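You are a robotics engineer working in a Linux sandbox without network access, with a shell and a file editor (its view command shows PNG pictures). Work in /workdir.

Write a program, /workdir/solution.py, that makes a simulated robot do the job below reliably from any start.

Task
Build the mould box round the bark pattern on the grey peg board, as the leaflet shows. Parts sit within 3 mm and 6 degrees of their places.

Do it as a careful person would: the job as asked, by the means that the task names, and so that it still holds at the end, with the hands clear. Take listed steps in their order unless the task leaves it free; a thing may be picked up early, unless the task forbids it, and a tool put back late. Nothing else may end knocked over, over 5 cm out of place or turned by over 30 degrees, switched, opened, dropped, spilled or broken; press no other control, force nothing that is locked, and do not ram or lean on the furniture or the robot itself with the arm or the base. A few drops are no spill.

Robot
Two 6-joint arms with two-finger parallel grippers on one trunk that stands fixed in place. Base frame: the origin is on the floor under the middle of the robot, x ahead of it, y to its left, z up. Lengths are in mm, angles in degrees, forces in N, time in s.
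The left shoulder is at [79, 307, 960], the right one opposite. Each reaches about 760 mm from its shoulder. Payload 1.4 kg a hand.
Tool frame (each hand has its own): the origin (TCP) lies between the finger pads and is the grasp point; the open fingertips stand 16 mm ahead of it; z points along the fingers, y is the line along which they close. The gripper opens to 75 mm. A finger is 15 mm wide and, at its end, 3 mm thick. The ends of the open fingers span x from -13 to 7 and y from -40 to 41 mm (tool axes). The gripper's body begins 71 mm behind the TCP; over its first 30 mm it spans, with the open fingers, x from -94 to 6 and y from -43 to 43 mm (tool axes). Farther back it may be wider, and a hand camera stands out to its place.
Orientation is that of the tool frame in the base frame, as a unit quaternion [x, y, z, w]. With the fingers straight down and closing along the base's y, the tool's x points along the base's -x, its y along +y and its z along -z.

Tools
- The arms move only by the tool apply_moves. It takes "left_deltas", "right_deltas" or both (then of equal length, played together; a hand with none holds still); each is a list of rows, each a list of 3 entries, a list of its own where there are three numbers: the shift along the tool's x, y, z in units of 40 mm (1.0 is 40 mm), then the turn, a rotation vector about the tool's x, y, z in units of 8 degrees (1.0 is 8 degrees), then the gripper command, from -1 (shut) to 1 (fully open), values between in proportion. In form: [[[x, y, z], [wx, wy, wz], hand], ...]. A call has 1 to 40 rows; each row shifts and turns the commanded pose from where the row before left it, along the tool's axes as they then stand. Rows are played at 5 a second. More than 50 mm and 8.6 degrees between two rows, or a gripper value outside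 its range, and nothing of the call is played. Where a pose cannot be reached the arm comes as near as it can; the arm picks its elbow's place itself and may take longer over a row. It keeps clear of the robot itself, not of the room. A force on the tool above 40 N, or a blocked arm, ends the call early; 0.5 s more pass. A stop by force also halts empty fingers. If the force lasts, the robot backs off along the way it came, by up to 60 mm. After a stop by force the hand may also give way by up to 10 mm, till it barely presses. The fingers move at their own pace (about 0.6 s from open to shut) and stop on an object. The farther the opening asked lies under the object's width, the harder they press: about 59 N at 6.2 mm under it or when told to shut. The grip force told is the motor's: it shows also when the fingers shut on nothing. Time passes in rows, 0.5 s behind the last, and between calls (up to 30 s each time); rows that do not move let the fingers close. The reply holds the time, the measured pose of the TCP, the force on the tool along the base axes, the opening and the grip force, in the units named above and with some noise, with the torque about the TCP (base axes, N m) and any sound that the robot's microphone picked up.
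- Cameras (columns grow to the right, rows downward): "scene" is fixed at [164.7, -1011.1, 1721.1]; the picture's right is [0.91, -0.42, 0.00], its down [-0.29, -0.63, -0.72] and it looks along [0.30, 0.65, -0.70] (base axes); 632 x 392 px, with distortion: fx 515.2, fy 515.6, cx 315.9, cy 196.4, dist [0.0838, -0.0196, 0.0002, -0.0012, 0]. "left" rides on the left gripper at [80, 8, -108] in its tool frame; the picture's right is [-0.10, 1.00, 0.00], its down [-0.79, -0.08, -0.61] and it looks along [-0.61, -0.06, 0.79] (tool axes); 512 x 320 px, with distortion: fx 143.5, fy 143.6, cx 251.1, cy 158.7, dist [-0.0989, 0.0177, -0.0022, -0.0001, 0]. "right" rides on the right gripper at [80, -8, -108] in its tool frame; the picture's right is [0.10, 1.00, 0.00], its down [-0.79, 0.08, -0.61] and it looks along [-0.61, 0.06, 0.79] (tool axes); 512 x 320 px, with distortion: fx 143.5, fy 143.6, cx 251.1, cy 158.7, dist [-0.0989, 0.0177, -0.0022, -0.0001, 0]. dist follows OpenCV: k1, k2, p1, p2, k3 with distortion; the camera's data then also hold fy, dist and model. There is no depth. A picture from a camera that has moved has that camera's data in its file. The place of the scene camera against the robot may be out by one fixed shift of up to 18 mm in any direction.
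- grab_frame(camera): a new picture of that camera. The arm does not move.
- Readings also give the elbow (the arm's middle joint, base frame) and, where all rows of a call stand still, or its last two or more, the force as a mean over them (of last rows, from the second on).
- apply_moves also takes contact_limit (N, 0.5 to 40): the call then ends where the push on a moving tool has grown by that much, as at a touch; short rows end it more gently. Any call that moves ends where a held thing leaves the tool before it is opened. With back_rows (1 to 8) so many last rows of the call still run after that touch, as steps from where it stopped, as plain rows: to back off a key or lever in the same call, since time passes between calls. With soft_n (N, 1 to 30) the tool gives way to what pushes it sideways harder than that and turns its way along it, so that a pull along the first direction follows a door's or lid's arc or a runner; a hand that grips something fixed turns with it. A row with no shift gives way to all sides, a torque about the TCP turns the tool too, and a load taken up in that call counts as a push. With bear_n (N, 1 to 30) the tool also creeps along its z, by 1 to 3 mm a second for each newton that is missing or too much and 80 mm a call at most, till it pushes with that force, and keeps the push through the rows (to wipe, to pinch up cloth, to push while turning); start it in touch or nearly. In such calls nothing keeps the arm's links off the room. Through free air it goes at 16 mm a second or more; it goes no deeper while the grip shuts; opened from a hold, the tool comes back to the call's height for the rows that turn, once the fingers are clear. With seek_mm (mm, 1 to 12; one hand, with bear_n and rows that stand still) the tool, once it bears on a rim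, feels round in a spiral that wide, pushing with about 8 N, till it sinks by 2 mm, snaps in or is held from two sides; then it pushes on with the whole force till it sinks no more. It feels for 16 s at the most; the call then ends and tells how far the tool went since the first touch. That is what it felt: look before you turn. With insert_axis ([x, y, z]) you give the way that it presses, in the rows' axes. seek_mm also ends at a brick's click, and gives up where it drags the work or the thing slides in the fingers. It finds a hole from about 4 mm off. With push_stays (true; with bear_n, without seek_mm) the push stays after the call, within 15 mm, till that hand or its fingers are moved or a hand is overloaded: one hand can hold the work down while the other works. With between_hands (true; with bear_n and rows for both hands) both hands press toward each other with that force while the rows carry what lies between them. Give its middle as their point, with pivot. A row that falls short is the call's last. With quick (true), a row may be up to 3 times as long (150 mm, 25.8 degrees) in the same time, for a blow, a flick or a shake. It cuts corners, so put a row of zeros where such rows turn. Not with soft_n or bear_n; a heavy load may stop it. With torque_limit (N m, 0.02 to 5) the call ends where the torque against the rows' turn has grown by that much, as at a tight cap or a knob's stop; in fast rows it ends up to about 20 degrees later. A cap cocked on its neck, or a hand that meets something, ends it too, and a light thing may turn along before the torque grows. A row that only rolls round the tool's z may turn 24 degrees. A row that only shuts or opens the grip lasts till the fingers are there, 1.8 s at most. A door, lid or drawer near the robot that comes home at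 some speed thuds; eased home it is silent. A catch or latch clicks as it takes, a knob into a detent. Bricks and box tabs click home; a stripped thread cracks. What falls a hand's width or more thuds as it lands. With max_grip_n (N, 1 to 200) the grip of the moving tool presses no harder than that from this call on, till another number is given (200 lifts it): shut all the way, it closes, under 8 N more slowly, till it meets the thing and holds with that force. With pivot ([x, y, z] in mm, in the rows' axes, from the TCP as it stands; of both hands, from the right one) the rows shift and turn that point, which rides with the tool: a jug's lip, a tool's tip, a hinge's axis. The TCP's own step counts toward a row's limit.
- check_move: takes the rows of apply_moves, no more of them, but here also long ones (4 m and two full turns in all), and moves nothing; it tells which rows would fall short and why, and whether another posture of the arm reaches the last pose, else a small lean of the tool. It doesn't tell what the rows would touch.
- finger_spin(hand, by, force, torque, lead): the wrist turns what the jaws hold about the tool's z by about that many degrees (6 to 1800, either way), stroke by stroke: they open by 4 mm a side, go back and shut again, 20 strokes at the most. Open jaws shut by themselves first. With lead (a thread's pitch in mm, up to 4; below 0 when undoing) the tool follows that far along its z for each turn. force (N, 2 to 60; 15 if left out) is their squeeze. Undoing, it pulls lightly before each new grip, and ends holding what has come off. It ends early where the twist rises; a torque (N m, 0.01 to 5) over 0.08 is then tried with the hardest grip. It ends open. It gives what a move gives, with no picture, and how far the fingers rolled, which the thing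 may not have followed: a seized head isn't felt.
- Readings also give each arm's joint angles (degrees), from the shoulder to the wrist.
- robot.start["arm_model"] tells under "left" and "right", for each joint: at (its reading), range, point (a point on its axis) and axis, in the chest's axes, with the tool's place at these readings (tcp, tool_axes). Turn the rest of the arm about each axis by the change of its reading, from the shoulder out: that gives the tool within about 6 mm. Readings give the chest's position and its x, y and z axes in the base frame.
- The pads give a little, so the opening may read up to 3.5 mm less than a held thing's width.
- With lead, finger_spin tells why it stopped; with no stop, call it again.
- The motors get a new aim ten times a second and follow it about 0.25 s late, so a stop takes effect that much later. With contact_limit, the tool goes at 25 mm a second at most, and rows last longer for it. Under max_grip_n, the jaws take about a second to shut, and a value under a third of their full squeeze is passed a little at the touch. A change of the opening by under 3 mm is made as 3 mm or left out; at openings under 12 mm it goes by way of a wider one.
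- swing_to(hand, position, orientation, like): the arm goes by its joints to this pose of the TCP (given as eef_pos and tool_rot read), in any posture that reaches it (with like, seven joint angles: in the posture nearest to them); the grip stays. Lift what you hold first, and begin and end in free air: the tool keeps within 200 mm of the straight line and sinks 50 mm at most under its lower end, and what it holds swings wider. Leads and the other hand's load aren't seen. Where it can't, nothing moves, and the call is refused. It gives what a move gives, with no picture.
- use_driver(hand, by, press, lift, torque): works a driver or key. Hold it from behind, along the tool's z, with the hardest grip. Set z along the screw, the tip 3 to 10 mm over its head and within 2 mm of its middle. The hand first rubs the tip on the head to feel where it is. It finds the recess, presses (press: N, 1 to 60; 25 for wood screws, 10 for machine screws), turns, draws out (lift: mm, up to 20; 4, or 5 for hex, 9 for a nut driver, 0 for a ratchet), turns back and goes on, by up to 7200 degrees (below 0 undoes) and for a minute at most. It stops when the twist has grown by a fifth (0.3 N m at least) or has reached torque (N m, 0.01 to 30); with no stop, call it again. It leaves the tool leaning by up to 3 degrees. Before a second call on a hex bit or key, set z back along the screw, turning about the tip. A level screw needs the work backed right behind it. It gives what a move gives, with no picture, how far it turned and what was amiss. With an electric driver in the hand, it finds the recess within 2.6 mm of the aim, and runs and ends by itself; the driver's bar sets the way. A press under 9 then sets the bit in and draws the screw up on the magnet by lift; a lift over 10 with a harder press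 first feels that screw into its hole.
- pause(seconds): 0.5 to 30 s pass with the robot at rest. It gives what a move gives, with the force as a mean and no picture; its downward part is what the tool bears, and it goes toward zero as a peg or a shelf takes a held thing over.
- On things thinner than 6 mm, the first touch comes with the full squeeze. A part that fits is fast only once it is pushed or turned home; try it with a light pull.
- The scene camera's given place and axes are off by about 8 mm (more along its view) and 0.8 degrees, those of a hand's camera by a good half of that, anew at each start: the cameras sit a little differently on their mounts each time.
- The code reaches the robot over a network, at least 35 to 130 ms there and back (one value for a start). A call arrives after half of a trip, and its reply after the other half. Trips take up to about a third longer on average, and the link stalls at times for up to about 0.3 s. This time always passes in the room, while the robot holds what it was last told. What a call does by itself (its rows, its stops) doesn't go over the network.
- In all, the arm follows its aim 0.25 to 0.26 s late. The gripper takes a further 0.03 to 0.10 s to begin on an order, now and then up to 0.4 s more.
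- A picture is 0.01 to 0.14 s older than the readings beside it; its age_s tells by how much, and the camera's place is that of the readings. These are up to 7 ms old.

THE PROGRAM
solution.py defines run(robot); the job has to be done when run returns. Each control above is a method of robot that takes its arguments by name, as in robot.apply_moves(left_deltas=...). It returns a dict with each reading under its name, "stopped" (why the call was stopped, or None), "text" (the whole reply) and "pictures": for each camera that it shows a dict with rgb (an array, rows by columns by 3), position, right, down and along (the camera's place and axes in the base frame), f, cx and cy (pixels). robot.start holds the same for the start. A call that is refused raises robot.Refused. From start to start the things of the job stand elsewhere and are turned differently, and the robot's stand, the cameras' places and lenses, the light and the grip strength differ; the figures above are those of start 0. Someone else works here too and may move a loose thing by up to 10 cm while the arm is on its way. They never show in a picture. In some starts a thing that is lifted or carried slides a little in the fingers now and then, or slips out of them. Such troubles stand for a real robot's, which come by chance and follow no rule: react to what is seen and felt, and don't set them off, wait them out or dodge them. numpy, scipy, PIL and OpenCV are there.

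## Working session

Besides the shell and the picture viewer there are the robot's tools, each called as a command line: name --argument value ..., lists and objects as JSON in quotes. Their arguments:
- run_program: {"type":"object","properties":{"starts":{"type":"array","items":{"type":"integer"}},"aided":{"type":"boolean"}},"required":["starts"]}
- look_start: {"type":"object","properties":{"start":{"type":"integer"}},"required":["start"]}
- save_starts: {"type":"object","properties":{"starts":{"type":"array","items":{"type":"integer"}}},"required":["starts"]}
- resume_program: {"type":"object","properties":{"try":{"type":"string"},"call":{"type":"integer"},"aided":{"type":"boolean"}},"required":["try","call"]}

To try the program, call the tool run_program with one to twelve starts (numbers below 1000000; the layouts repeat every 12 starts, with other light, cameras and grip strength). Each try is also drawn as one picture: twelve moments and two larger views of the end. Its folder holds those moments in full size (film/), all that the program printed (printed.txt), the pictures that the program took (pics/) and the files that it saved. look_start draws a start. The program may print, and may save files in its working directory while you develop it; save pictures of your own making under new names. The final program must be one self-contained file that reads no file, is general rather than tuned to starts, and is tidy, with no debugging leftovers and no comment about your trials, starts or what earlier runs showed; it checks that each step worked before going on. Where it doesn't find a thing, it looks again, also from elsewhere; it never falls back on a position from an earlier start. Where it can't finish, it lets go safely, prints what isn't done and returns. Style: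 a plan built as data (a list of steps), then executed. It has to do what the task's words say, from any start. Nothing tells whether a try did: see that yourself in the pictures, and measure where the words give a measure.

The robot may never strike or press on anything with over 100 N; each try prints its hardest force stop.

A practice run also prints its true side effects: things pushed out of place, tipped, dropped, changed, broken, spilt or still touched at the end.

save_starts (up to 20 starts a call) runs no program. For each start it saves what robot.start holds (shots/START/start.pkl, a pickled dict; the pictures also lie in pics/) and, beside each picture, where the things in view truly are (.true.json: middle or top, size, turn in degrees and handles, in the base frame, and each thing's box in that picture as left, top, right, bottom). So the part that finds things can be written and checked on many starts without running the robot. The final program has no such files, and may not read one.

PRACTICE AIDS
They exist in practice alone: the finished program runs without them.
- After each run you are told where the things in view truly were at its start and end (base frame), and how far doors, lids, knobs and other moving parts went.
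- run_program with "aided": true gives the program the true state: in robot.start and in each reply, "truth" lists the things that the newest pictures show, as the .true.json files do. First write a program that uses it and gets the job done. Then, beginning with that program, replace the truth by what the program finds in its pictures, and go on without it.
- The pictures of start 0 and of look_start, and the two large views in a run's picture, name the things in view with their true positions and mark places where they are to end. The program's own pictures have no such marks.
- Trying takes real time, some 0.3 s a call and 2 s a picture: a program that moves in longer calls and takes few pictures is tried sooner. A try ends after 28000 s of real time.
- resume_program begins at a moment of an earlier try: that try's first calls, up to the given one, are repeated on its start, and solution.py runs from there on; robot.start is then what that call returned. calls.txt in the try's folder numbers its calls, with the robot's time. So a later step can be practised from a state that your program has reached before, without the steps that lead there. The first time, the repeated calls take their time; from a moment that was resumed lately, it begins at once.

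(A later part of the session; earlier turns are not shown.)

```bash
cd /workdir && cat src/j_job.py
```

```text
# -------------------------------------------------------------------------- building

# For each kind of part: what it sits on, and its poses there.
SEATS = {
    "pattern": ("board", [pose([0, 0, BOARD_TOP])]),
    "post": ("board", [pose([*peg, BOARD_TOP], rz(90 * k)) for k, peg in enumerate(PEGS)]),
    "notched wall": ("board", [pose([x, 0, BOARD_TOP], rz(90)) for x in (-70, 70)]),
    "long wall": ("board", [pose([0, y, BOARD_TOP]) for y in (-50, 50)]),
    "bridge": ("board", [pose([0, 0, BOARD_TOP + NOTCH_BOTTOM - LUG])]),
    "sprue pin": ("bridge", [pose([SPRUE_HOLE, 0, 21 - PIN_NECK])]),
    "vent pin": ("bridge", [pose([VENT_HOLE, 0, 21 - PIN_NECK])]),
}
# Where the hands look over the table from: x, y, z, yaw and pitch.
SURVEY = {
    "right": [(320, -130, 950, 10, 0), (390, -40, 950, 75, 15), (500, -130, 940, -15, 22), (580, -290, 940, 10, 28),
              (380, -280, 950, 50, 0), (320, -480, 950, -10, 0), (500, -490, 940, -35, 22), (410, -230, 940, -70, 15)],
    "left": [(330, 110, 950, -10, 0), (390, 30, 950, -85, 15), (520, 80, 940, -10, 28), (540, 230, 950, -10, 24),
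             (350, 250, 960, -30, 0), (410, 160, 950, 50, 15)],
}
AIMS = [(0, 0)] * 3 + [(1, 0), (-1, 0), (0, 1), (0, -1), (1.5, 1.5), (-1.5, -1.5), (1.5, -1.5), (-1.5, 1.5)]
SLIDE_PRESS = 14
SQUEEZE = np.diag(np.square([0, 0.3, 0, 0.4, 0, 0.4]))


class Stuck(Exception):
    """There is no way to go on."""


def differs(A, B, shift, turn):
    change = untwist(inv(A) @ B)
    return norm(change[:3]) > shift or norm(change[3:]) > turn


class Builder:
    """The plan's actions.  Each returns True if it has nothing left to do, and else makes one move."""

    def __init__(self, robot):
        self.world = World()
        for kind, looks in LOOKS.items():
            for _ in range(looks.count):
                self.world.add(kind)
        self.arms = [Arm(robot, self.world, hand) for hand in SIDE]
        self.eyes = Eyes(robot, self.world, self.arms)
        self.finder, self.traffic, self.board = Finder(self.eyes), Traffic(self.eyes), self.world.things[0]
        self.calibrated, self.doubted, self.given_up, self.missed_at = [], set(), set(), {}
        self.held, self.taken_from = None, None
        self.ready, self.jammed, self.inspected = False, False, False
        self.home, self.berth, self.drags = EYE, EYE, 0

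    def planner(self):
        return Planner(self.eyes)

    def seated(self):
        return sum(thing.seat is not None for thing in self.world.things)

    def get_ready(self):
        """Brings both hands to their rests, from where every later move begins."""
        if not self.ready:
            for arm in self.arms:
                arm.swing(PARK[arm.hand])
            self.ready = True
        return True

    # ---- looking

    def tour(self, stops, *focus):
        """Takes a picture at each stop; gives the views, and what each of them shows."""
        views, seen = [], []
        for arm, goal in stops:
            self.traffic.travel(arm, goal)
            seen.append(self.eyes.look([arm], *focus))
            views.append(self.eyes.views[-1])
        return views, seen

    def stops_round(self, thing):
        point = apply(self.world.pose(thing), thing.shape.middle)
        arm = self.held.arm if self.held else min(self.arms, key=lambda arm: norm(point - shoulder(arm.hand)))
        yaws = heading(point - shoulder(arm.hand)) + np.array([-65, 0, 65])
        places = [np.clip(point - 80 * rz(yaw)[:, 0], [250, -520, 890], [590, 250, 890]) for yaw in yaws]
        return [(arm, pose(place, downward(yaw, 8))) for place, yaw in zip(places, yaws)]

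    def stops_over_table(self, shift):
        return [(arm, pose(np.add(stop[:3], shift), downward(*stop[3:])))
                for arm in self.arms for stop in SURVEY[arm.hand]]

    def missing(self):
        return [thing for thing in self.world.things if thing.lost and thing not in self.given_up]

    def find(self):
        """Looks for what is missing: round where it was, then all over the table, then from other places."""
        if not self.missing():
            return True
        views = []
        rounds = [[stop for thing in self.missing() if thing.known for stop in self.stops_round(thing)],
                  self.stops_over_table((0, 0, 0)), self.stops_over_table((-35, 40, -25))]
        for stops in filter(len, rounds):
            views += self.tour(stops, self.board)[0]
            self.board.lost |= self.board.misses > 0
            for arm in self.arms:
                own = [view for view in views if view.arm is arm]
                if arm not in self.calibrated and self.finder.calibrate(own, self.board):
                    self.calibrated.append(arm)
                    self.finder.refine([view for view in views if view.arm in self.calibrated], self.board)
            for kind in LOOKS if len(self.calibrated) == len(self.arms) else ():
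                hints = [self.world.pose(thing) for thing in self.missing() if thing.kind == kind and thing.known]
                seats = self.open_seats(kind) if hints and kind in SEATS else []
                self.finder.find(views, kind, hints + seats, fallen=bool(hints) or stops is rounds[-1])
            if not self.missing():
                return False
        self.given_up.update(self.missing())

    def expect(self, *things):
        """Looks with the working and the watching hand; fails unless the things are about where they should be."""
        seen = self.eyes.look(self.traffic.on_duty, self.board, *things)
        for thing in things:
            if thing.lost or seen.get(thing) is False:
                thing.lost, self.missed_at[thing] = not thing.held, self.world.pose(thing)[:3, 3]
                raise Failure(f"the {thing.kind} is not where it was")

    def inspect(self):
        """Looks at the box from three sides; a part that does not show in its seat has to be found again."""
        if self.inspected:
            return True
        parts = [thing for thing in self.world.of_kind(*SEATS) if thing.kind != "pattern"]  # the box hides the pattern
        looks = self.tour(self.stops_round(self.board), self.board, *parts)[1]
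        self.inspected = True
        for thing in parts:
            verdicts = [seen.get(thing) for seen in looks]
            unseen = verdicts.count(False) > 1 and True not in verdicts
            if unseen or not self.sits(thing, self.world.pose(thing.parent) @ thing.seat):
                thing.seat, thing.lost = None, True

    # ---- taking and leaving

    def approach(self, move, spare):
        """Brings the fingers to their place at a thing, looking twice on the way.

        A thing that was missed and then found in the same place just shows badly from here.
        """
        arm, thing, world = move.arm, move.thing, self.world
        planned = world.pose(thing) @ move.grasp
        confirmed = thing in self.missed_at and norm(self.missed_at.pop(thing) - world.pose(thing)[:3, 3]) < 4

        def look():
            if confirmed:
                self.eyes.look([arm], self.board, thing)
            else:
                self.expect(thing)

        def tool(height):
            goal = world.pose(thing) @ move.grasp
            if differs(planned, goal, 15, 10) and "pin" not in thing.kind or differs(planned, goal, 15, 45):
                raise Failure(f"the {thing.kind} does not lie as it seemed to")
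            return raised(goal, height)

        self.traffic.clear_for(arm)
        self.traffic.rise(arm)
        arm.grip = grip_for(move.width + spare)
        self.traffic.travel(arm, planned)
        look()
        arm.line(arm.eased(tool(38)))
        look()
        arm.line(tool(2), step=10)
        arm.settle(tool(0), within=0.9, upward=0.7)

    def grasp(self, move):
        arm, thing = move.arm, move.thing
        self.approach(move, ROOM_TO_TAKE)
        arm.open_to(0)
        if not move.width - 4.5 < arm.opening < move.width + 2:
            arm.open_to(move.width + ROOM_TO_TAKE)
            thing.lost = True
            arm.setbacks.append(arm.tool)
            raise Failure(f"the fingers did not close on the {thing.kind}")

    def pick(self, move):
        """Takes a thing up; the pads centre it and line it up, the rest stays as it stood."""
        arm, thing = move.arm, move.thing
        self.grasp(move)
        off = untwist(self.world.relative(thing, arm)[0] @ move.grasp) * [1, 0, 1, 0, 1, 0]
        local, self.taken_from = twist(off) @ inv(move.grasp), self.world.pose(thing)
        self.world.put(thing, arm.tool @ local, seen_from(local, in_hand(1.0, 0.9) + SQUEEZE), arm)
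        arm.load, self.held, self.jammed = thing, move, False
        arm.line(raised(arm.tool, 30), step=6)
        self.expect(thing)

    def release(self, T, parent=None):
        """Lets go of the held thing, which comes to rest at T."""
        arm, thing = self.held.arm, self.held.thing
        arm.relax()
        arm.open_to(arm.opening + ROOM_TO_LEAVE)
        arm.load, self.held, self.inspected = None, None, False
        self.world.put(thing, T, [1, 1, 2, 1, 1, 1.5], parent)
        arm.line(arm.eased(raised(arm.tool, 40)), step=8)
        self.expect(thing)

    def insert(self, base, seat):
        """Lowers the held part into a seat of the base; where it meets the rim, it looks and aims anew.

        A part that binds well inside is let go, so that it rights itself; a pull would take the board along.
        """
        arm, thing, world = self.held.arm, self.held.thing, self.world
        mouth, planned = PARTS[thing.kind].depth, inv(thing.local)

        def tool(height, aside=(0, 0)):
            return world.pose(base) @ shifted(seat, [*aside, height]) @ inv(thing.local)

        def check():
            self.expect(self.board, base, thing)
            if differs(planned, inv(thing.local), 4, 4 if "pin" not in thing.kind else 8):
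                raise Failure(f"the {thing.kind} has slid in the fingers")

        def in_seat():
            return (inv(seat) @ world.relative(thing, base)[0])[:3, 3]

        def sinks_to(height, aside):
            arm.line(tool(height, aside), step=4, learn=False)
            return in_seat()[2] < max(height + 6, 3.5 if mouth < 30 else 8)

        def binds():
            seen = self.eyes.look(self.traffic.on_duty, thing, self.board)[thing]
            return seen and norm(in_seat()[:2]) < 4 and in_seat()[2] < min(mouth - 8, 0.6 * mouth)

        self.traffic.travel(arm, tool(mouth + 10))
        self.traffic.watch([tool(mouth + 7), tool(0)])
        check()
        for aside in AIMS:
            arm.line(tool(mouth + 7, aside), step=8)
            check()
            arm.line(tool(mouth + 4, aside), step=8)
            arm.settle(tool(mouth + 4, aside), thing.local[:3, 3])
            went_in = all(sinks_to(height, aside) for height in [mouth - d for d in (11, 26) if d < mouth] + [-9])
            world.loosen(self.board, on_table(0.4, 0.2))
            world.loosen(thing, self.eyes.slack(thing, 0.5))
            if went_in or binds():
                return self.release(world.pose(base) @ seat, base)
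            arm.relax()
        self.jammed = True
        arm.setbacks.append(arm.tool)
        raise Failure(f"the {thing.kind} does not go in")

    def set_down(self, target):
        """Lowers the held thing till the table bears it; from higher up if it is not seen where it should hang."""
        arm, thing = self.held.arm, self.held.thing
        planned = inv(thing.local)
        self.traffic.travel(arm, target @ planned)
        self.traffic.watch([raised(target @ planned, 40), target @ planned])
        self.eyes.look(self.traffic.on_duty, thing)
        if differs(planned, inv(thing.local), 4, 8):
            raise Failure(f"the {thing.kind} has slid in the fingers")
        goal, clear = target @ inv(thing.local), 45 if thing.misses else 5
        arm.line(raised(goal, clear + 1), step=10)
        arm.settle(raised(goal, clear), thing.local[:3, 3], within=1.0)
        for height in range(clear - 11, -30, -10):
            arm.line(raised(goal, height), step=3, learn=False)
            if arm.tool[2, 3] > goal[2, 3] + height + 3.5:
                break
        self.release(shifted(target, (self.world.pose(thing) - target)[:3, 3] * [1, 1, 0]))

    def recover(self):
        """After a failure: finds out whether the held thing is still in the fingers."""
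        for arm in self.arms:
            if arm.adrift:
                arm.anchor()
                if watcher := self.traffic.watcher:
                    watcher.setbacks.append(watcher.tool)
        if self.held:
            arm, thing = self.held.arm, self.held.thing
            arm.send([], rest=3)
            if arm.opening < self.held.width - 4.5:
                self.world.put(thing, self.world.pose(thing), np.ones(6))
                arm.load, self.held, thing.lost = None, None, True
                self.traffic.rise(arm)
                arm.open_to(FULL_OPENING)

    # ---- bringing the board within reach

    def draw_near(self):
        """Draws the board to a berth near its home if the hands cannot reach its seats; first clears the way."""
        now = self.world.pose(self.board)
        if differs(self.home, now, 65, 40):
            self.home = now
        if not self.held and not self.drags and differs(self.berth, now, 12, 6):
            wanted = [(kind, self.open_seats(kind)) for kind, (base, _) in SEATS.items() if base == "board"]
            self.berth, self.drags = self.planner().berth(self.board, self.home, wanted), 7
        if self.drags > 1 and differs(self.berth, now, 11, 5):
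            self.drags -= 1
            planner = self.planner()
            points, barring = planner.swept(self.board, self.berth)
            barring = [thing for thing in barring if thing in planner.loose_parts()]
            if self.held:
                return self.carry_out(planner.onward(self.held, [], False))
            if barring:
                return self.carry_out(planner.clear_away(barring, points))
            if (move := planner.handle(self.board, self.berth)) is not NO_MOVE:
                return self.drag(move)
        if self.drags:
            self.berth, self.drags = now, 0
        return True

    def drag(self, move):
        """Draws the board over the table by a peg, a short way at a time, for as long as it follows readily."""
        arm, board, world = move.arm, self.board, self.world
        self.grasp(move)
        gaps = []
        try:
            while abs(arm.lag).max() < 9:
                now, before = world.pose(board), arm.tool
                gaps.append(norm(untwist(inv(now) @ move.target) * [1, 1, 0, 0, 0, 1.5]))
                if gaps[-1] < 4 or len(gaps) > 3 and gaps[-3] - gaps[-1] < 3:
                    break
                arm.line(between(now, move.target, min(1, 14 / gaps[-1])) @ move.grasp, step=4, learn=False)
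                T = arm.tool @ inv(before) @ now
                world.put(board, pose([*T[:2, 3], world.table], rz(heading(T[:3, 0]))), on_table(2.5, 2))
                self.expect(board)
        except Failure:
            board.lost = True
            raise
        finally:
            arm.relax()
            arm.open_to(move.width + ROOM_TO_TAKE)
            world.loosen(board, on_table(1.5, 1))
        self.traffic.rise(arm)
        self.expect(board)

    def slide(self, move):
        """Draws a flat part along with the fingertips on its top; it trails them, so it is then sought anew."""
        arm, thing = move.arm, move.thing
        self.approach(move, 0)
        now = self.world.pose(thing)
        path = [raised(now @ move.grasp, -depth) for depth in np.linspace(0, SLIDE_PRESS, 5)]
        path += [raised(between(now, move.target, part) @ move.grasp, -SLIDE_PRESS) for part in np.linspace(0, 1, 30)]
        path += [raised(path[-1], height) for height in (0, 8, 16, 30, SLIDE_PRESS + 30)]
        self.world.put(thing, between(now, move.target, 0.8), on_table(5, 5))
        thing.lost = True
        arm.follow(arm.joints_for(np.array(path)), learn=False)

    # ---- mounting

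    def open_seats(self, kind):
        base, seats = SEATS[kind]
        taken = [thing.seat[:3, 3] for thing in self.world.of_kind(kind) if thing.seat is not None]
        return [self.world.pose(self.world.of_kind(base)[0]) @ seat for seat in seats
                if not any(norm(seat[:2, 3] - other[:2]) < 5 for other in taken)]

    def sits(self, thing, seat):
        middle, T = pose(thing.shape.middle), self.world.pose(thing)
        off = untwist(inv(seat @ middle) @ T @ middle)
        return norm(off[:3]) < 3.5 and norm(off[3:5]) < 5 and abs(off[5]) < 4 + PARTS[thing.kind].play[5]

    def mount(self, kind):
        """Brings the parts of a kind into their seats, in any order."""
        world, part = self.world, PARTS[kind]
        base = world.of_kind(SEATS[kind][0])[0]
        loose = [thing for thing in world.of_kind(kind) if thing.seat is None and thing.stands]
        for thing, seat in product(loose, self.open_seats(kind)):
            T = min(seat @ part.same, key=lambda T: norm(untwist(inv(T) @ world.pose(thing))[3:]))
            if self.sits(thing, T):
                world.put(thing, world.pose(thing), [1, 1, 1.5, 0.7, 0.7, 1.2], base)
                world.fasten(thing, inv(world.pose(base)) @ T, part.play)
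        loose, seats = [thing for thing in loose if thing.seat is None], self.open_seats(kind)
        if not seats:
            return True
        if not base.stands or not loose and not self.held:
            raise Stuck(f"a {kind if base.stands else base.kind} cannot be found")
        planner = self.planner()
        if self.held:
            sure = not self.jammed and self.held.thing.misses < 3 and self.held.thing.kind == kind
            return self.carry_out(planner.onward(self.held, self.open_seats(self.held.thing.kind), sure), base)
        above_board = self.board.shape.bulk[None] + [[0, 0, 0], [0, 0, 99]]
        strays = [thing for thing in loose
                  if distance(world.pose(thing)[None, :3, 3], world.pose(self.board), above_board) < 0]
        move = planner.next_move(strays or loose, seats)
        if move is NO_MOVE and (slide := cheapest([planner.slide(thing) for thing in loose])) is not NO_MOVE:
            return self.slide(slide)
        if move is NO_MOVE:
            move = planner.make_way(strays or loose, seats)
        if move is NO_MOVE and not self.doubted.issuperset(loose):
            self.doubted.update(loose)
            for thing, other in product(loose, planner.loose_parts() + loose):
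                other.lost |= norm((world.pose(thing) - world.pose(other))[:3, 3]) < 110
            raise Failure(f"no hand can take the {kind} as it seems to lie")
        self.carry_out(move, base)

    def carry_out(self, move, base=None):
        if move is NO_MOVE:
            raise Stuck("no hand has a way to go on")
        seat = inv(self.world.pose(base)) @ move.target
        if not self.held:
            self.pick(move)
        if move.seats:
            self.insert(base, seat)
        else:
            self.set_down(move.target)

    def finish(self):
        """Sets down what is still held, if need be where it was taken, and takes the hands away."""
        for _ in range(3):
            try:
                self.recover()
                if self.held:
                    move = self.planner().onward(self.held, [], False)
                    self.set_down(self.taken_from if move is NO_MOVE else move.target)
                return self.traffic.clear_for(None)
            except Failure as failure:
                print(f"Setback: {failure}.")


# -------------------------------------------------------------------------- the plan


@dataclass
class Step:
    name: str
    action: object
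    arguments: tuple = ()


PLAN = [
    Step("raise the hands over the table", Builder.get_ready),
    Step("find the board and the parts", Builder.find),
    Step("have the board within reach", Builder.draw_near),
    Step("set the bark pattern on its pins", Builder.mount, ("pattern",)),
    Step("set the four posts on their pegs", Builder.mount, ("post",)),
    Step("slide the notched walls into the grooves", Builder.mount, ("notched wall",)),
    Step("slide the long walls into the grooves", Builder.mount, ("long wall",)),
    Step("lay the bridge in the notches", Builder.mount, ("bridge",)),
    Step("put the sprue pin in the red hole", Builder.mount, ("sprue pin",)),
    Step("put the vent pin in the yellow hole", Builder.mount, ("vent pin",)),
    Step("check the box from three sides", Builder.inspect),
]
PATIENCE = 30


def execute(plan, builder):
    """Always works on the first step that is not done, so a step that comes undone is taken up again.

    Gives the steps that are left when there is no way on, or when the box has not grown for too long.
    """
    left, failed, spent = plan, False, Counter()
    while spent[builder.seated()] < PATIENCE:
        spent[builder.seated()] += 2 if failed else 1
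        try:
            if failed:
                builder.recover()
            left, failed = plan, False
            while left[0].action(builder, *left[0].arguments):
                left = left[1:]
                if not left:
                    return left
        except (Failure, np.linalg.LinAlgError) as failure:
            print(f"Setback: {failure}.")
            failed = True
        except Stuck as reason:
            print(f"Stopping: {reason}.")
            break
    return left


def run(robot):
    builder = Builder(robot)
    left = execute(PLAN, builder)
    builder.finish()
    print("Not done: " + "; ".join(step.name for step in left) + "." if left else "The mould box is built.")
```

```bash
cd /workdir && cat src/b_shapes.py src/d_world.py
```

```text
# --------------------------------------------------------------------------- shapes

CONVEX, CONCAVE, SMOOTH, DRAWN = range(4)


def rect(length, width, x=0.0, y=0.0):
    return np.array([[-1, -1], [1, -1], [1, 1], [-1, 1]]) * [length / 2, width / 2] + [x, y]


def circle(diameter, x=0.0, y=0.0, corners=16):
    a = np.arange(corners) * 2 * np.pi / corners
    return np.c_[np.cos(a), np.sin(a)] * diameter / 2 / np.sqrt(np.sinc(2 / corners)) + [x, y]


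def prism(outline, z0, z1, trust=(1, 1, 1), smooth=(), frame=EYE):
    """Edges (start, end, two face normals, kind, trust); trust is for top, sides and foot.

    The corners that are listed as smooth count only where they are part of the silhouette.
    """
    P = np.array(outline, float)
    Q = np.roll(P, -1, 0)
    normals = unit(np.c_[(Q - P)[:, 1], (P - Q)[:, 0], np.zeros(len(P))])
    edges = []
    for i, n in enumerate(normals):
        kind = SMOOTH if i in smooth else CONCAVE if np.cross(normals[i - 1], n)[2] < 0 else CONVEX
        edges += [(np.r_[P[i], z1], np.r_[Q[i], z1], UP, n, CONVEX, trust[0]),
                  (np.r_[P[i], z0], np.r_[P[i], z1], normals[i - 1], n, kind, trust[1]),
                  (np.r_[P[i], z0], np.r_[Q[i], z0], -UP, n, CONVEX, trust[2])]
    R = frame[:3, :3]
    return [(apply(frame, a), apply(frame, b), R @ m, R @ n, k, t) for a, b, m, n, k, t in edges if t]


def spindle(profile):
    """The flanks of a round body, from (diameter, height) pairs that go upward, and the rim of its foot."""
    edges, foot = [], profile[0][1]
    for (d0, z0), (d1, z1) in zip(profile, profile[1:]):
        low, high = np.c_[circle(d0), np.full(16, z0)], np.c_[circle(d1), np.full(16, z1)]
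        normals = unit(np.cross(np.roll(low, -1, 0) - low, high - low))
        edges += [(low[i], high[i], normals[i - 1], normals[i], SMOOTH, 1) for i in range(16)]
        edges += [(low[i - 2], low[i], -UP, normals[i - 1], CONVEX, 1.5) for i in range(0, 16, 2) if z0 == foot]
    return edges


def drawn(outline, z, trust=1.0, frame=EYE):
    """The edges of a mark on a face that looks along the frame's z."""
    P, out = apply(frame, np.c_[outline, np.full(len(outline), z)]), frame[:3, 2]
    return [(a, b, out, np.cross(unit(b - a), out), DRAWN, trust) for a, b in zip(P, np.roll(P, -1, 0))]


def box(length, width, z0, z1, x=0.0, y=0.0):
    return [[x - length / 2, y - width / 2, z0], [x + length / 2, y + width / 2, z1]]


class Shape:
    """Edges for the fit, boxes that stand for the body, one box for its bulk, and its slope when it lies down."""

    def __init__(self, edges, boxes, bulk=None, slope=0.0):
        self.slope = slope
        self.start, self.end, self.face, self.other, self.kind, self.trust = map(np.array, zip(*edges))
        self.boxes = np.array(boxes, float)
        self.low, self.high = self.boxes[:, 0].min(0), self.boxes[:, 1].max(0)
        self.middle, self.bulk = (self.low + self.high) / 2, np.array(bulk or [self.low, self.high], float)
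        self.corners, self.diagonal = np.array(list(product(*zip(self.low, self.high)))), norm(self.high - self.low)
        self.skin = np.concatenate([box_points(b, 9) for b in self.boxes])

    def resting(self, turn):
        """The pose in which it lies, turned so, on the origin; and its size then."""
        low, high = np.sort(list(product(*self.bulk.T)) @ turn.T, 0)[[0, -1]]
        tilt = twist(self.slope * np.r_[0, 0, -0.1 * norm(turn[:2, 2]), np.cross(turn[:, 2], UP)])
        return tilt @ pose(-np.r_[(low + high)[:2] / 2, low[2]], turn), np.round(high - low, 1)


def joined(shapes_and_poses):
    """One shape from several that stand square to each other."""
    edges, boxes = [], []
    for shape, T in shapes_and_poses:
        R = T[:3, :3]
        edges += zip(apply(T, shape.start), apply(T, shape.end), shape.face @ R.T, shape.other @ R.T,
                     shape.kind, shape.trust)
        boxes += list(np.sort(apply(pose(T[:3, 3], rz(90 * round(heading(R[:, 0]) / 90))), shape.boxes), 1))
    return Shape(edges, boxes)


def box_points(limits, step):
    """Points on the faces of a box."""
    lines = [np.linspace(a, b, int(np.ceil((b - a) / step)) + 1) for a, b in zip(*limits)]
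    P = np.stack(np.meshgrid(*lines), -1).reshape(-1, 3)
    return P[(np.isclose(P, limits[0]) | np.isclose(P, limits[1])).any(1)]


def distance(points, T, boxes):
    """How far each point lies outside the boxes of a shape at T."""
    local = apply(inv(T), points)[:, None]
    outside = np.maximum(boxes[:, 0] - local, local - boxes[:, 1])
    return (norm(np.maximum(outside, 0)) + np.minimum(outside.max(-1), 0)).min(1)


BOARD_TOP, NOTCH_BOTTOM, LUG, PIN_NECK = 22.0, 54.0, 6.0, 51.0
PEGS = [(-70, -50), (70, -50), (70, 50), (-70, 50)]
SPRUE_HOLE, VENT_HOLE = -22.0, 24.0


def board_shape():
    edges, boxes = prism(rect(210, 169.6), 3.6, BOARD_TOP, (1, 1, 0.5)), [box(210, 170, 3.6, BOARD_TOP)]
    for x, y in PEGS:
        edges += prism(rect(9.5, 9.5, x, y), BOARD_TOP, 43.6, (0.4, 0.6, 0.3))
        boxes.append(box(10, 10, BOARD_TOP, 44, x, y))
    return Shape(edges, boxes, box(210, 170, 0, BOARD_TOP))


def post_shape():
    """The grooves open toward +x and +y."""
    outline = [(-12.6, -15), (15, -15), (15, -5), (8, -5), (8, 5), (15, 5), (15, 15), (5, 15), (5, 8), (-5, 8),
               (-5, 15), (-15, 15), (-15, -12.6)]
    boxes = [[[-14.5, -14.5, 0], [8, 8, 66]], [[-12, -15, 0], [15, -5, 66]], [[-15, -12, 0], [-5, 15, 66]],
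             [[5, 5, 0], [15, 15, 66]]]
    socket = drawn(rect(11, 11), 0, 2.0, pose(turn=rx(180)))
    return Shape(prism(outline, 0, 66, (1, 0.6, 0.4), smooth=(0, 1, 6, 11, 12)) + socket, boxes)


def notched_wall_shape():
    n, z = 12.6, NOTCH_BOTTOM
    outline = [(-41, 0), (41, 0), (41, 62), (n, 62), (n, z), (-n, z), (-n, 62), (-41, 62)]
    boxes = [box(82, 9, 0, z), [[-41, -4.5, z - 1], [-n, 4.5, 62]], [[n, -4.5, z - 1], [41, 4.5, 62]]]
    return Shape(prism(outline, -4.5, 4.5, frame=pose(turn=rx(90))), boxes)


def bridge_shape():
    edges = prism(rect(164, 24), LUG, 20, (1, 1, 0.6)) + drawn(circle(20.8, SPRUE_HOLE), 20)
    edges += drawn(circle(12.3, SPRUE_HOLE), 20, 1.5) + drawn(circle(6.4, VENT_HOLE), 20, 1.5)
    return Shape(edges, [box(164, 24, LUG, 20), box(6, 20, 0, LUG, -79), box(6, 20, 0, LUG, 79)])


def pin_shape(head, shaft):
    edges = prism(circle(head), PIN_NECK, 68, smooth=range(16))
    edges += spindle([(0.55 * shaft, 0.3), (0.84 * shaft, 6), (shaft, 13), (shaft, PIN_NECK)])
    boxes = [box(head * 0.7, head * 0.7, PIN_NECK, 68), box(shaft * 0.7, shaft * 0.7, 0, PIN_NECK + 1)]
    return Shape(edges, boxes, box(head * 0.85, head * 0.85, 0, 68), (head - 0.55 * shaft) / 2 / PIN_NECK / DEG)


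def plain_shape(length, width, height):
    return Shape(prism(rect(length, width), 0, height, (1, 1, 0.6)), [box(length, width, 0, height)])


SHAPES = {"board": board_shape(), "pattern": plain_shape(76, 52, 13.4), "post": post_shape(),
          "long wall": plain_shape(122, 9, 62), "notched wall": notched_wall_shape(), "bridge": bridge_shape(),
          "sprue pin": pin_shape(21.3, 11.2), "vent pin": pin_shape(13.5, 5.5),
          "pin block": plain_shape(120, 50, 36), "rack": plain_shape(194, 110, 19.5)}

SIDES = rx(0), rx(90), ry(90), ry(-90), rx(-90), rx(180)


def side_up(T):
    """The one of the SIDES that a pose comes nearest to."""
    return max(SIDES, key=lambda side: side[2] @ T[2, :3])


@dataclass
class Looks:
    """How many there are of a kind; lightness, blueness and redness of its upper face, with their deviations;
    the least turn about z that leaves it looking the same; the sides it may lie on; its height in its holder."""
    count: int
    colour: tuple
    deviation: tuple
    turn: int
    sides: tuple = SIDES[:1]
    holder: float = 0.0

    def match(self, colour):
        light = np.maximum(colour[..., 0], 0.05)
        off = np.stack([np.log(light / self.colour[0]), colour[..., 1] / light - self.colour[1],
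                        colour[..., 2] / light - self.colour[2]], -1) / self.deviation
        return 1 / (1 + (norm(off) / 2) ** 4)


LOOKS = {
    "board": Looks(1, (0.62, 0.48, 0), (0.2, 0.07, 0.05), 180),
    "long wall": Looks(2, (1.42, 0.35, 0), (0.17, 0.07, 0.05), 180, SIDES[:3], 6),
    "notched wall": Looks(2, (1.42, 0.35, 0), (0.17, 0.07, 0.05), 180, SIDES, 6),
    "rack": Looks(1, (0.48, -0.3, 0.17), (0.3, 0.1, 0.05), 180),
    "pattern": Looks(1, (0.63, 0.02, 0.25), (0.25, 0.08, 0.06), 180),
    "pin block": Looks(1, (0.71, -0.36, 0.18), (0.17, 0.08, 0.04), 180),
    "bridge": Looks(1, (1.02, -0.25, 0.09), (0.15, 0.07, 0.04), 360, SIDES[:2] + SIDES[4:]),
    "post": Looks(4, (0.85, 0.35, 0), (0.55, 0.09, 0.05), 360, SIDES),
    "sprue pin": Looks(1, (0.6, -0.85, 1.4), (0.4, 0.3, 0.4), 15, SIDES),
    "vent pin": Looks(1, (0.95, -0.68, -0.25), (0.35, 0.2, 0.09), 15, SIDES, 5),
}


@cache
def rests(kind):
    """A kind's poses on each of its sides, centred over the origin, grouped by the size they then have."""
    sizes, known = {}, set()
    for side, quarter in product(LOOKS[kind].sides, (0, 90, 180, 270)):
        T, size = SHAPES[kind].resting(rz(quarter) @ side)
        look = min(tuple(np.rint(9 * T[:3, :3] @ rz(angle)).ravel()) for angle in range(0, 360, LOOKS[kind].turn))
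        if size[0] >= size[1] and look not in known:
            known.add(look)
            sizes.setdefault(tuple(size), []).append(T)
    return list(sizes.items())


@cache
def twins(kind):
    """The poses, in a kind's own frame, in which it fills the same room but looks different; its own comes first."""
    poses = rests(kind)[0][1]
    return [inv(poses[0]) @ T for T in poses]


# A finger's outline as its camera sees it: tool x, distance outward from the pad, tool z.
FINGER_INNER = np.array([[-4.0, 0.3, 16.3], [-12.2, 0.2, 7.6], [-17.5, 0.4, 2.0], [-22.8, 0.8, -3.6],
                         [-30.8, 1.5, -11.7], [-38.2, 2.0, -20.6], [-42.5, 2.2, -26.8]])
FINGER_OUTER = np.array([[6.8, 2.6, 15.5], [6.9, 3.7, 7.2], [6.9, 4.9, -0.3], [7.0, 7.4, -10.7], [7.0, 9.0, -17.3],
                         [7.1, 12.9, -26.0], [7.1, 16.2, -34.0], [7.2, 21.1, -45.3], [7.3, 23.0, -53.3],
                         [7.3, 24.2, -60.0]])


def finger_outlines(opening):
    return [[(line + [0, opening / 2, 0]) * [1, side, 1] for line in (FINGER_INNER, FINGER_OUTER)]
            for side in (-1, 1)]


def hand_boxes(opening):
    """Boxes that stand for a hand in another camera's way."""
    fingers = [box(8 - front, 2 * thick + opening, z0, z1, (front + 8) / 2)
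               for front, thick, z0, z1 in ((-14, 5, 5, 18), (-26, 8, -8, 5), (-44, 14, -28, -8), (-80, 25, -71, -28))]
    return np.array(fingers + [box(104, 100, -210, -71, -44), box(60, 60, -150, -90, 80)])


def fingers_shape(opening):
    """The outline of both fingers, in the tool's frame."""
    toward, edges = unit(np.array([1.0, 0, -1])), []
    for side, (inner, outer) in zip((-1, 1), finger_outlines(opening)):
        for line, out in ((inner, -side), (outer[:-1], side)):
            edges += [(a, b, toward, np.array([0, out, 0]), DRAWN, 1) for a, b in zip(line, line[1:])]
        edges.append((inner[0], outer[0], toward, UP, DRAWN, 1))
    return Shape(edges, [box(1, 1, 900, 901)])


# ---------------------------------------------------------------------- world model

TABLE_HEIGHT = 740.0
# How far a joint's command leads before the joint overcomes its friction.
PLAY = np.array([0.28, 0.8, 0.6, 0.48, 0.46, 0.4])
# An arm's true joint angles differ from the readings by: a fixed offset, sag under gravity, backlash against
# the motion, backlash with gravity, a share of the angle itself, flex under a push, and a rest that changes
# with the posture.
ERROR_MEAN = np.array([[0.08, 0.82, -0.66, -0.41, 0.2, 0.5], [0, -0.01, 0.09, 0.27, 0.04, 0],
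                       [-0.16, -0.04, -0.01, -0.02, -0.07, -0.04], [0, 0, 0, 0.08, 0.05, 0.18],
                       [0, 0.58, 0.27, 0.11, -0.19, 0], [-0.06, -0.1, -0.07, -0.06, -0.06, -0.04], [0, 0, 0, 0, 0, 0]])
ERROR_SPREAD = np.array([[0.6, 0.3, 0.4, 2.4, 1.9, 2.3], [0, 0.015, 0.025, 0.06, 0.1, 0],
                         [0.02, 0.02, 0.01, 0.01, 0.02, 0.02], [0, 0, 0, 0.04, 0.03, 0.05],
                         [0.1, 0.15, 0.15, 0.15, 0.15, 0.05], [0.04, 0.04, 0.03, 0.03, 0.04, 0.03],
                         [0.08, 0.07, 0.06, 0.09, 0.1, 0.09]])
JITTER = np.array([0.06, 0.03, 0.03, 0.05, 0.04, 0.04])
# Its shoulder is a little off and tilted, and this largely cancels the joints' errors at the fingertips.
BASE_MEAN, BASE_SPREAD = [-2.3, 0, 0, 0, -0.8, 0], [11, 4, 0.7, 0.1, 0.12, 0.05]
USUAL_JOINTS, TIP_SPREAD = np.array([0.0, 35, 80, 55, 0, 0]), 6.0
MOUNT_SPREAD = [3.5, 4, 6, 0.4, 0.4, 0.4]
FIT_FLOOR = np.diag(np.square([0.15, 0.15, 0.15, 0.05, 0.05, 0.05]))


@dataclass(eq=False)
class Thing:
    """A part or fixture; its pose is kept against its parent: a thing, an arm, or None for the table.

    seat: the pose that it is known to sit in.  misses: the last views in a row that failed to show it.
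    votes: the evidence for each of its twins; None until it is first found.
    """
    kind: str
    slot: slice
    local: np.ndarray = None
    parent: object = None
    seat: np.ndarray = None
    lost: bool = True
    misses: int = 0
    votes: np.ndarray = None

    @property
    def shape(self):
        return SHAPES[self.kind]

    @property
    def known(self):
        return self.votes is not None

    @property
    def held(self):
        return isinstance(self.parent, Arm)

    def edge_on(self, view):
        """Whether the view's own hand holds it by its faces, so that the view cannot show it slide."""
        return self.parent is view.arm and "wall" in self.kind and view.opening < 20

    @property
    def stands(self):
        return not self.lost and not self.held and (self.parent is None or self.parent.stands)


class World:
    """A Kalman filter over the table's height, the arms' errors and the things' poses."""

    def __init__(self):
        self.state, self.cover = np.zeros(0), np.zeros((0, 0))
        self.table_slot = self.allot([0], [4])
        self.arm_slot = {hand: self.allot(ERROR_MEAN.ravel(), ERROR_SPREAD.ravel()) for hand in SIDE}
        self.base_slot = {hand: self.allot(BASE_MEAN, BASE_SPREAD) for hand in SIDE}
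        self.loss_slot = {hand: self.allot([2], [7]) for hand in SIDE}
        self.mount_slot = {hand: self.allot(np.zeros(6), MOUNT_SPREAD) for hand in SIDE}
        self.last_joints = {hand: np.zeros(6) for hand in SIDE}
        self.things = []
        for hand in SIDE:
            T, J = self.locate_tool(hand, USUAL_JOINTS, np.zeros(6))
            H = (adjoint(inv(T)) @ J)[:3]
            shared = H @ self.cover
            self.cover -= shared.T @ np.linalg.solve(shared @ H.T + TIP_SPREAD ** 2 * np.eye(3), shared)

    def allot(self, mean, spread):
        size = len(self.state)
        self.state = np.r_[self.state, mean]
        self.cover = np.pad(self.cover, (0, len(mean)))
        self.cover[size:, size:] = np.diag(np.square(spread))
        return slice(size, len(self.state))

    def add(self, kind):
        self.things.append(Thing(kind, self.allot(np.zeros(6), np.zeros(6)), EYE))

    def put(self, thing, T, spread, parent=None):
        """Starts a thing afresh at T; spread is six deviations in its own frame, or a covariance."""
        thing.parent, thing.local = parent, inv(self.locate(parent)[0]) @ T
        thing.seat, thing.lost, thing.misses = None, False, 0
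        self.state[thing.slot] = self.cover[thing.slot] = self.cover[:, thing.slot] = 0
        self.loosen(thing, spread)

    def loosen(self, thing, spread):
        spread = np.asarray(spread, float)
        self.cover[thing.slot, thing.slot] += spread if spread.ndim == 2 else np.diag(spread ** 2)

    def riders(self, thing):
        """Everything that sits on a thing, or on something that does."""
        return [item for rider in self.things if rider.parent is thing for item in [rider] + self.riders(rider)]

    def assembly(self, thing):
        """A thing with all that is seated on it, and their joint shape."""
        group = [thing] + [rider for rider in self.riders(thing) if rider.seat is not None]
        if len(group) == 1:
            return group, thing.shape
        return group, joined([(item.shape, self.relative(item, thing)[0]) for item in group])

    def of_kind(self, *kinds):
        return [thing for thing in self.things if thing.kind in kinds]

    @property
    def table(self):
        return TABLE_HEIGHT + self.state[self.table_slot][0]

    def mount(self, hand):
        return camera_mount(hand) @ twist(self.state[self.mount_slot[hand]])

    def base(self, hand):
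        """Takes poses of the arm as it is built to where they truly are."""
        return pose(shoulder(hand)) @ twist(self.state[self.base_slot[hand]]) @ pose(-shoulder(hand))

    def loss(self, hand):
        """How much of its reach an arm loses as it is stretched."""
        return self.state[self.loss_slot[hand]][0]

    def offsets(self, hand):
        return self.state[self.arm_slot[hand]][:6]

    def joint_errors(self, hand, joints, lag):
        """True joint angles less the readings, and the factors of the error terms in them."""
        torque = gravity_torques(*joint_frames(hand, joints))
        factors = np.array([np.ones(6), torque, np.tanh(lag / 0.15), np.tanh(torque / 0.05),
                            np.sin((joints - USUAL_JOINTS) * DEG), lag - np.clip(lag, -PLAY, PLAY), np.ones(6)])
        return (factors * self.state[self.arm_slot[hand]].reshape(-1, 6)).sum(0), factors

    def true_frames(self, hand, true_joints):
        """The joints' points and axes, the tool's pose, and how the tool moves with the loss of reach."""
        points, axes, T = joint_frames(hand, true_joints)
        base, span = self.base(hand), points[1] - points[3]
        inward = unit(span) * stretch(norm(span))
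        return apply(base, points), axes @ base[:3, :3].T, base @ shifted(T, self.loss(hand) * inward), inward

    def locate_tool(self, hand, joints, lag):
        errors, factors = self.joint_errors(hand, joints, lag)
        points, axes, T, inward = self.true_frames(hand, joints + errors)
        screws = np.c_[np.cross(points, axes) * DEG, axes].T
        J = np.zeros((6, len(self.state)))
        J[:, self.arm_slot[hand]] = np.tile(screws, len(factors)) * factors.ravel()
        J[:, self.base_slot[hand]] = adjoint(self.base(hand) @ pose(shoulder(hand)))
        J[:3, self.loss_slot[hand]] = inward[:, None]
        return T, J

    def locate(self, item):
        """The pose of the table, a thing, a hand or a view's camera, and its Jacobian by the state."""
        if item is None:
            J = np.zeros((6, len(self.state)))
            J[2, self.table_slot] = 1
            return pose(self.table * UP), J
        if isinstance(item, Thing):
            T, J = self.locate(item.parent)
            T = T @ item.local @ twist(self.state[item.slot])
            J[:, item.slot] += adjoint(T)
        elif isinstance(item, View):
            hand = item.arm.hand
            T, J = self.locate_tool(hand, item.joints, item.lag)
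            T = T @ self.mount(hand)
            J[:, self.mount_slot[hand]] += adjoint(T)
        else:
            T, J = self.locate_tool(item.hand, item.joints, item.lag)
        return T, J

    def pose(self, item):
        return self.locate(item)[0]

    def relative(self, item, frame):
        """The item's pose in the frame, and the Jacobian of its twist in its own axes."""
        (A, JA), (B, JB) = self.locate(item), self.locate(frame)
        return inv(B) @ A, adjoint(inv(A)) @ (JA - JB)

    def spread(self, item, frame):
        J = self.relative(item, frame)[1]
        return J @ self.cover @ J.T

    def begin(self, view):
        """Lets the posture's share of the arm's error change before a new picture is used."""
        hand = view.arm.hand
        rest = slice(self.arm_slot[hand].stop - 6, self.arm_slot[hand].stop)
        kept = np.exp(-norm(view.joints - self.last_joints[hand]) / 60)
        kept = np.minimum(kept, np.sqrt(1 - (JITTER / ERROR_SPREAD[-1]) ** 2))
        self.last_joints[hand] = view.joints
        self.state[rest] *= kept
        self.cover[rest] *= kept[:, None]
        self.cover[:, rest] *= kept
        self.cover[rest, rest] += np.diag((1 - kept ** 2) * ERROR_SPREAD[-1] ** 2)

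    def blockers(self, view, but):
        to_camera = inv(self.pose(view))
        return view.hands + [(to_camera @ self.pose(thing), thing.shape.boxes) for thing in self.things
                             if thing not in but and (thing.stands or thing.held)]

    def absorb(self, item, view, fit, doubt=0.0):
        """Updates the state with a fit of the item, unless the fit is too surprising; doubt is a covariance."""
        soften = np.linalg.inv(np.eye(6) + fit.information @ (FIT_FLOOR + doubt))
        return self.update(item, view, fit.pose, soften @ fit.information, soften @ fit.gradient, 30)

    def fasten(self, thing, seat, play):
        """Notes that a thing sits in a seat of its parent, with this much play."""
        thing.seat = seat
        self.update(thing, thing.parent, seat, np.diag(1 / np.square(play)), np.zeros(6), np.inf)

    def update(self, item, frame, measured, information, gradient, gate):
        values, vectors = np.linalg.eigh((information + information.T) / 2)
        roots, rows = np.sqrt(values[values > 1e-5]), vectors[:, values > 1e-5].T
        before = self.state.copy()
        for _ in range(3):
            T, J = self.relative(item, frame)
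            residual = roots * (rows @ untwist(inv(measured) @ T)) + rows @ gradient / roots
            H = roots[:, None] * (rows @ J)
            innovation = H @ (self.state - before) - residual
            weight = np.linalg.inv(H @ self.cover @ H.T + np.eye(len(roots)))
            gain = self.cover @ H.T @ weight
            self.state = before + gain @ innovation
        if innovation @ weight @ innovation > gate:
            self.state = before
            return False
        self.cover -= gain @ H @ self.cover
        self.cover = (self.cover + self.cover.T) / 2
        for thing in self.things:
            thing.local = thing.local @ twist(self.state[thing.slot])
            self.state[thing.slot] = 0
        return True
```

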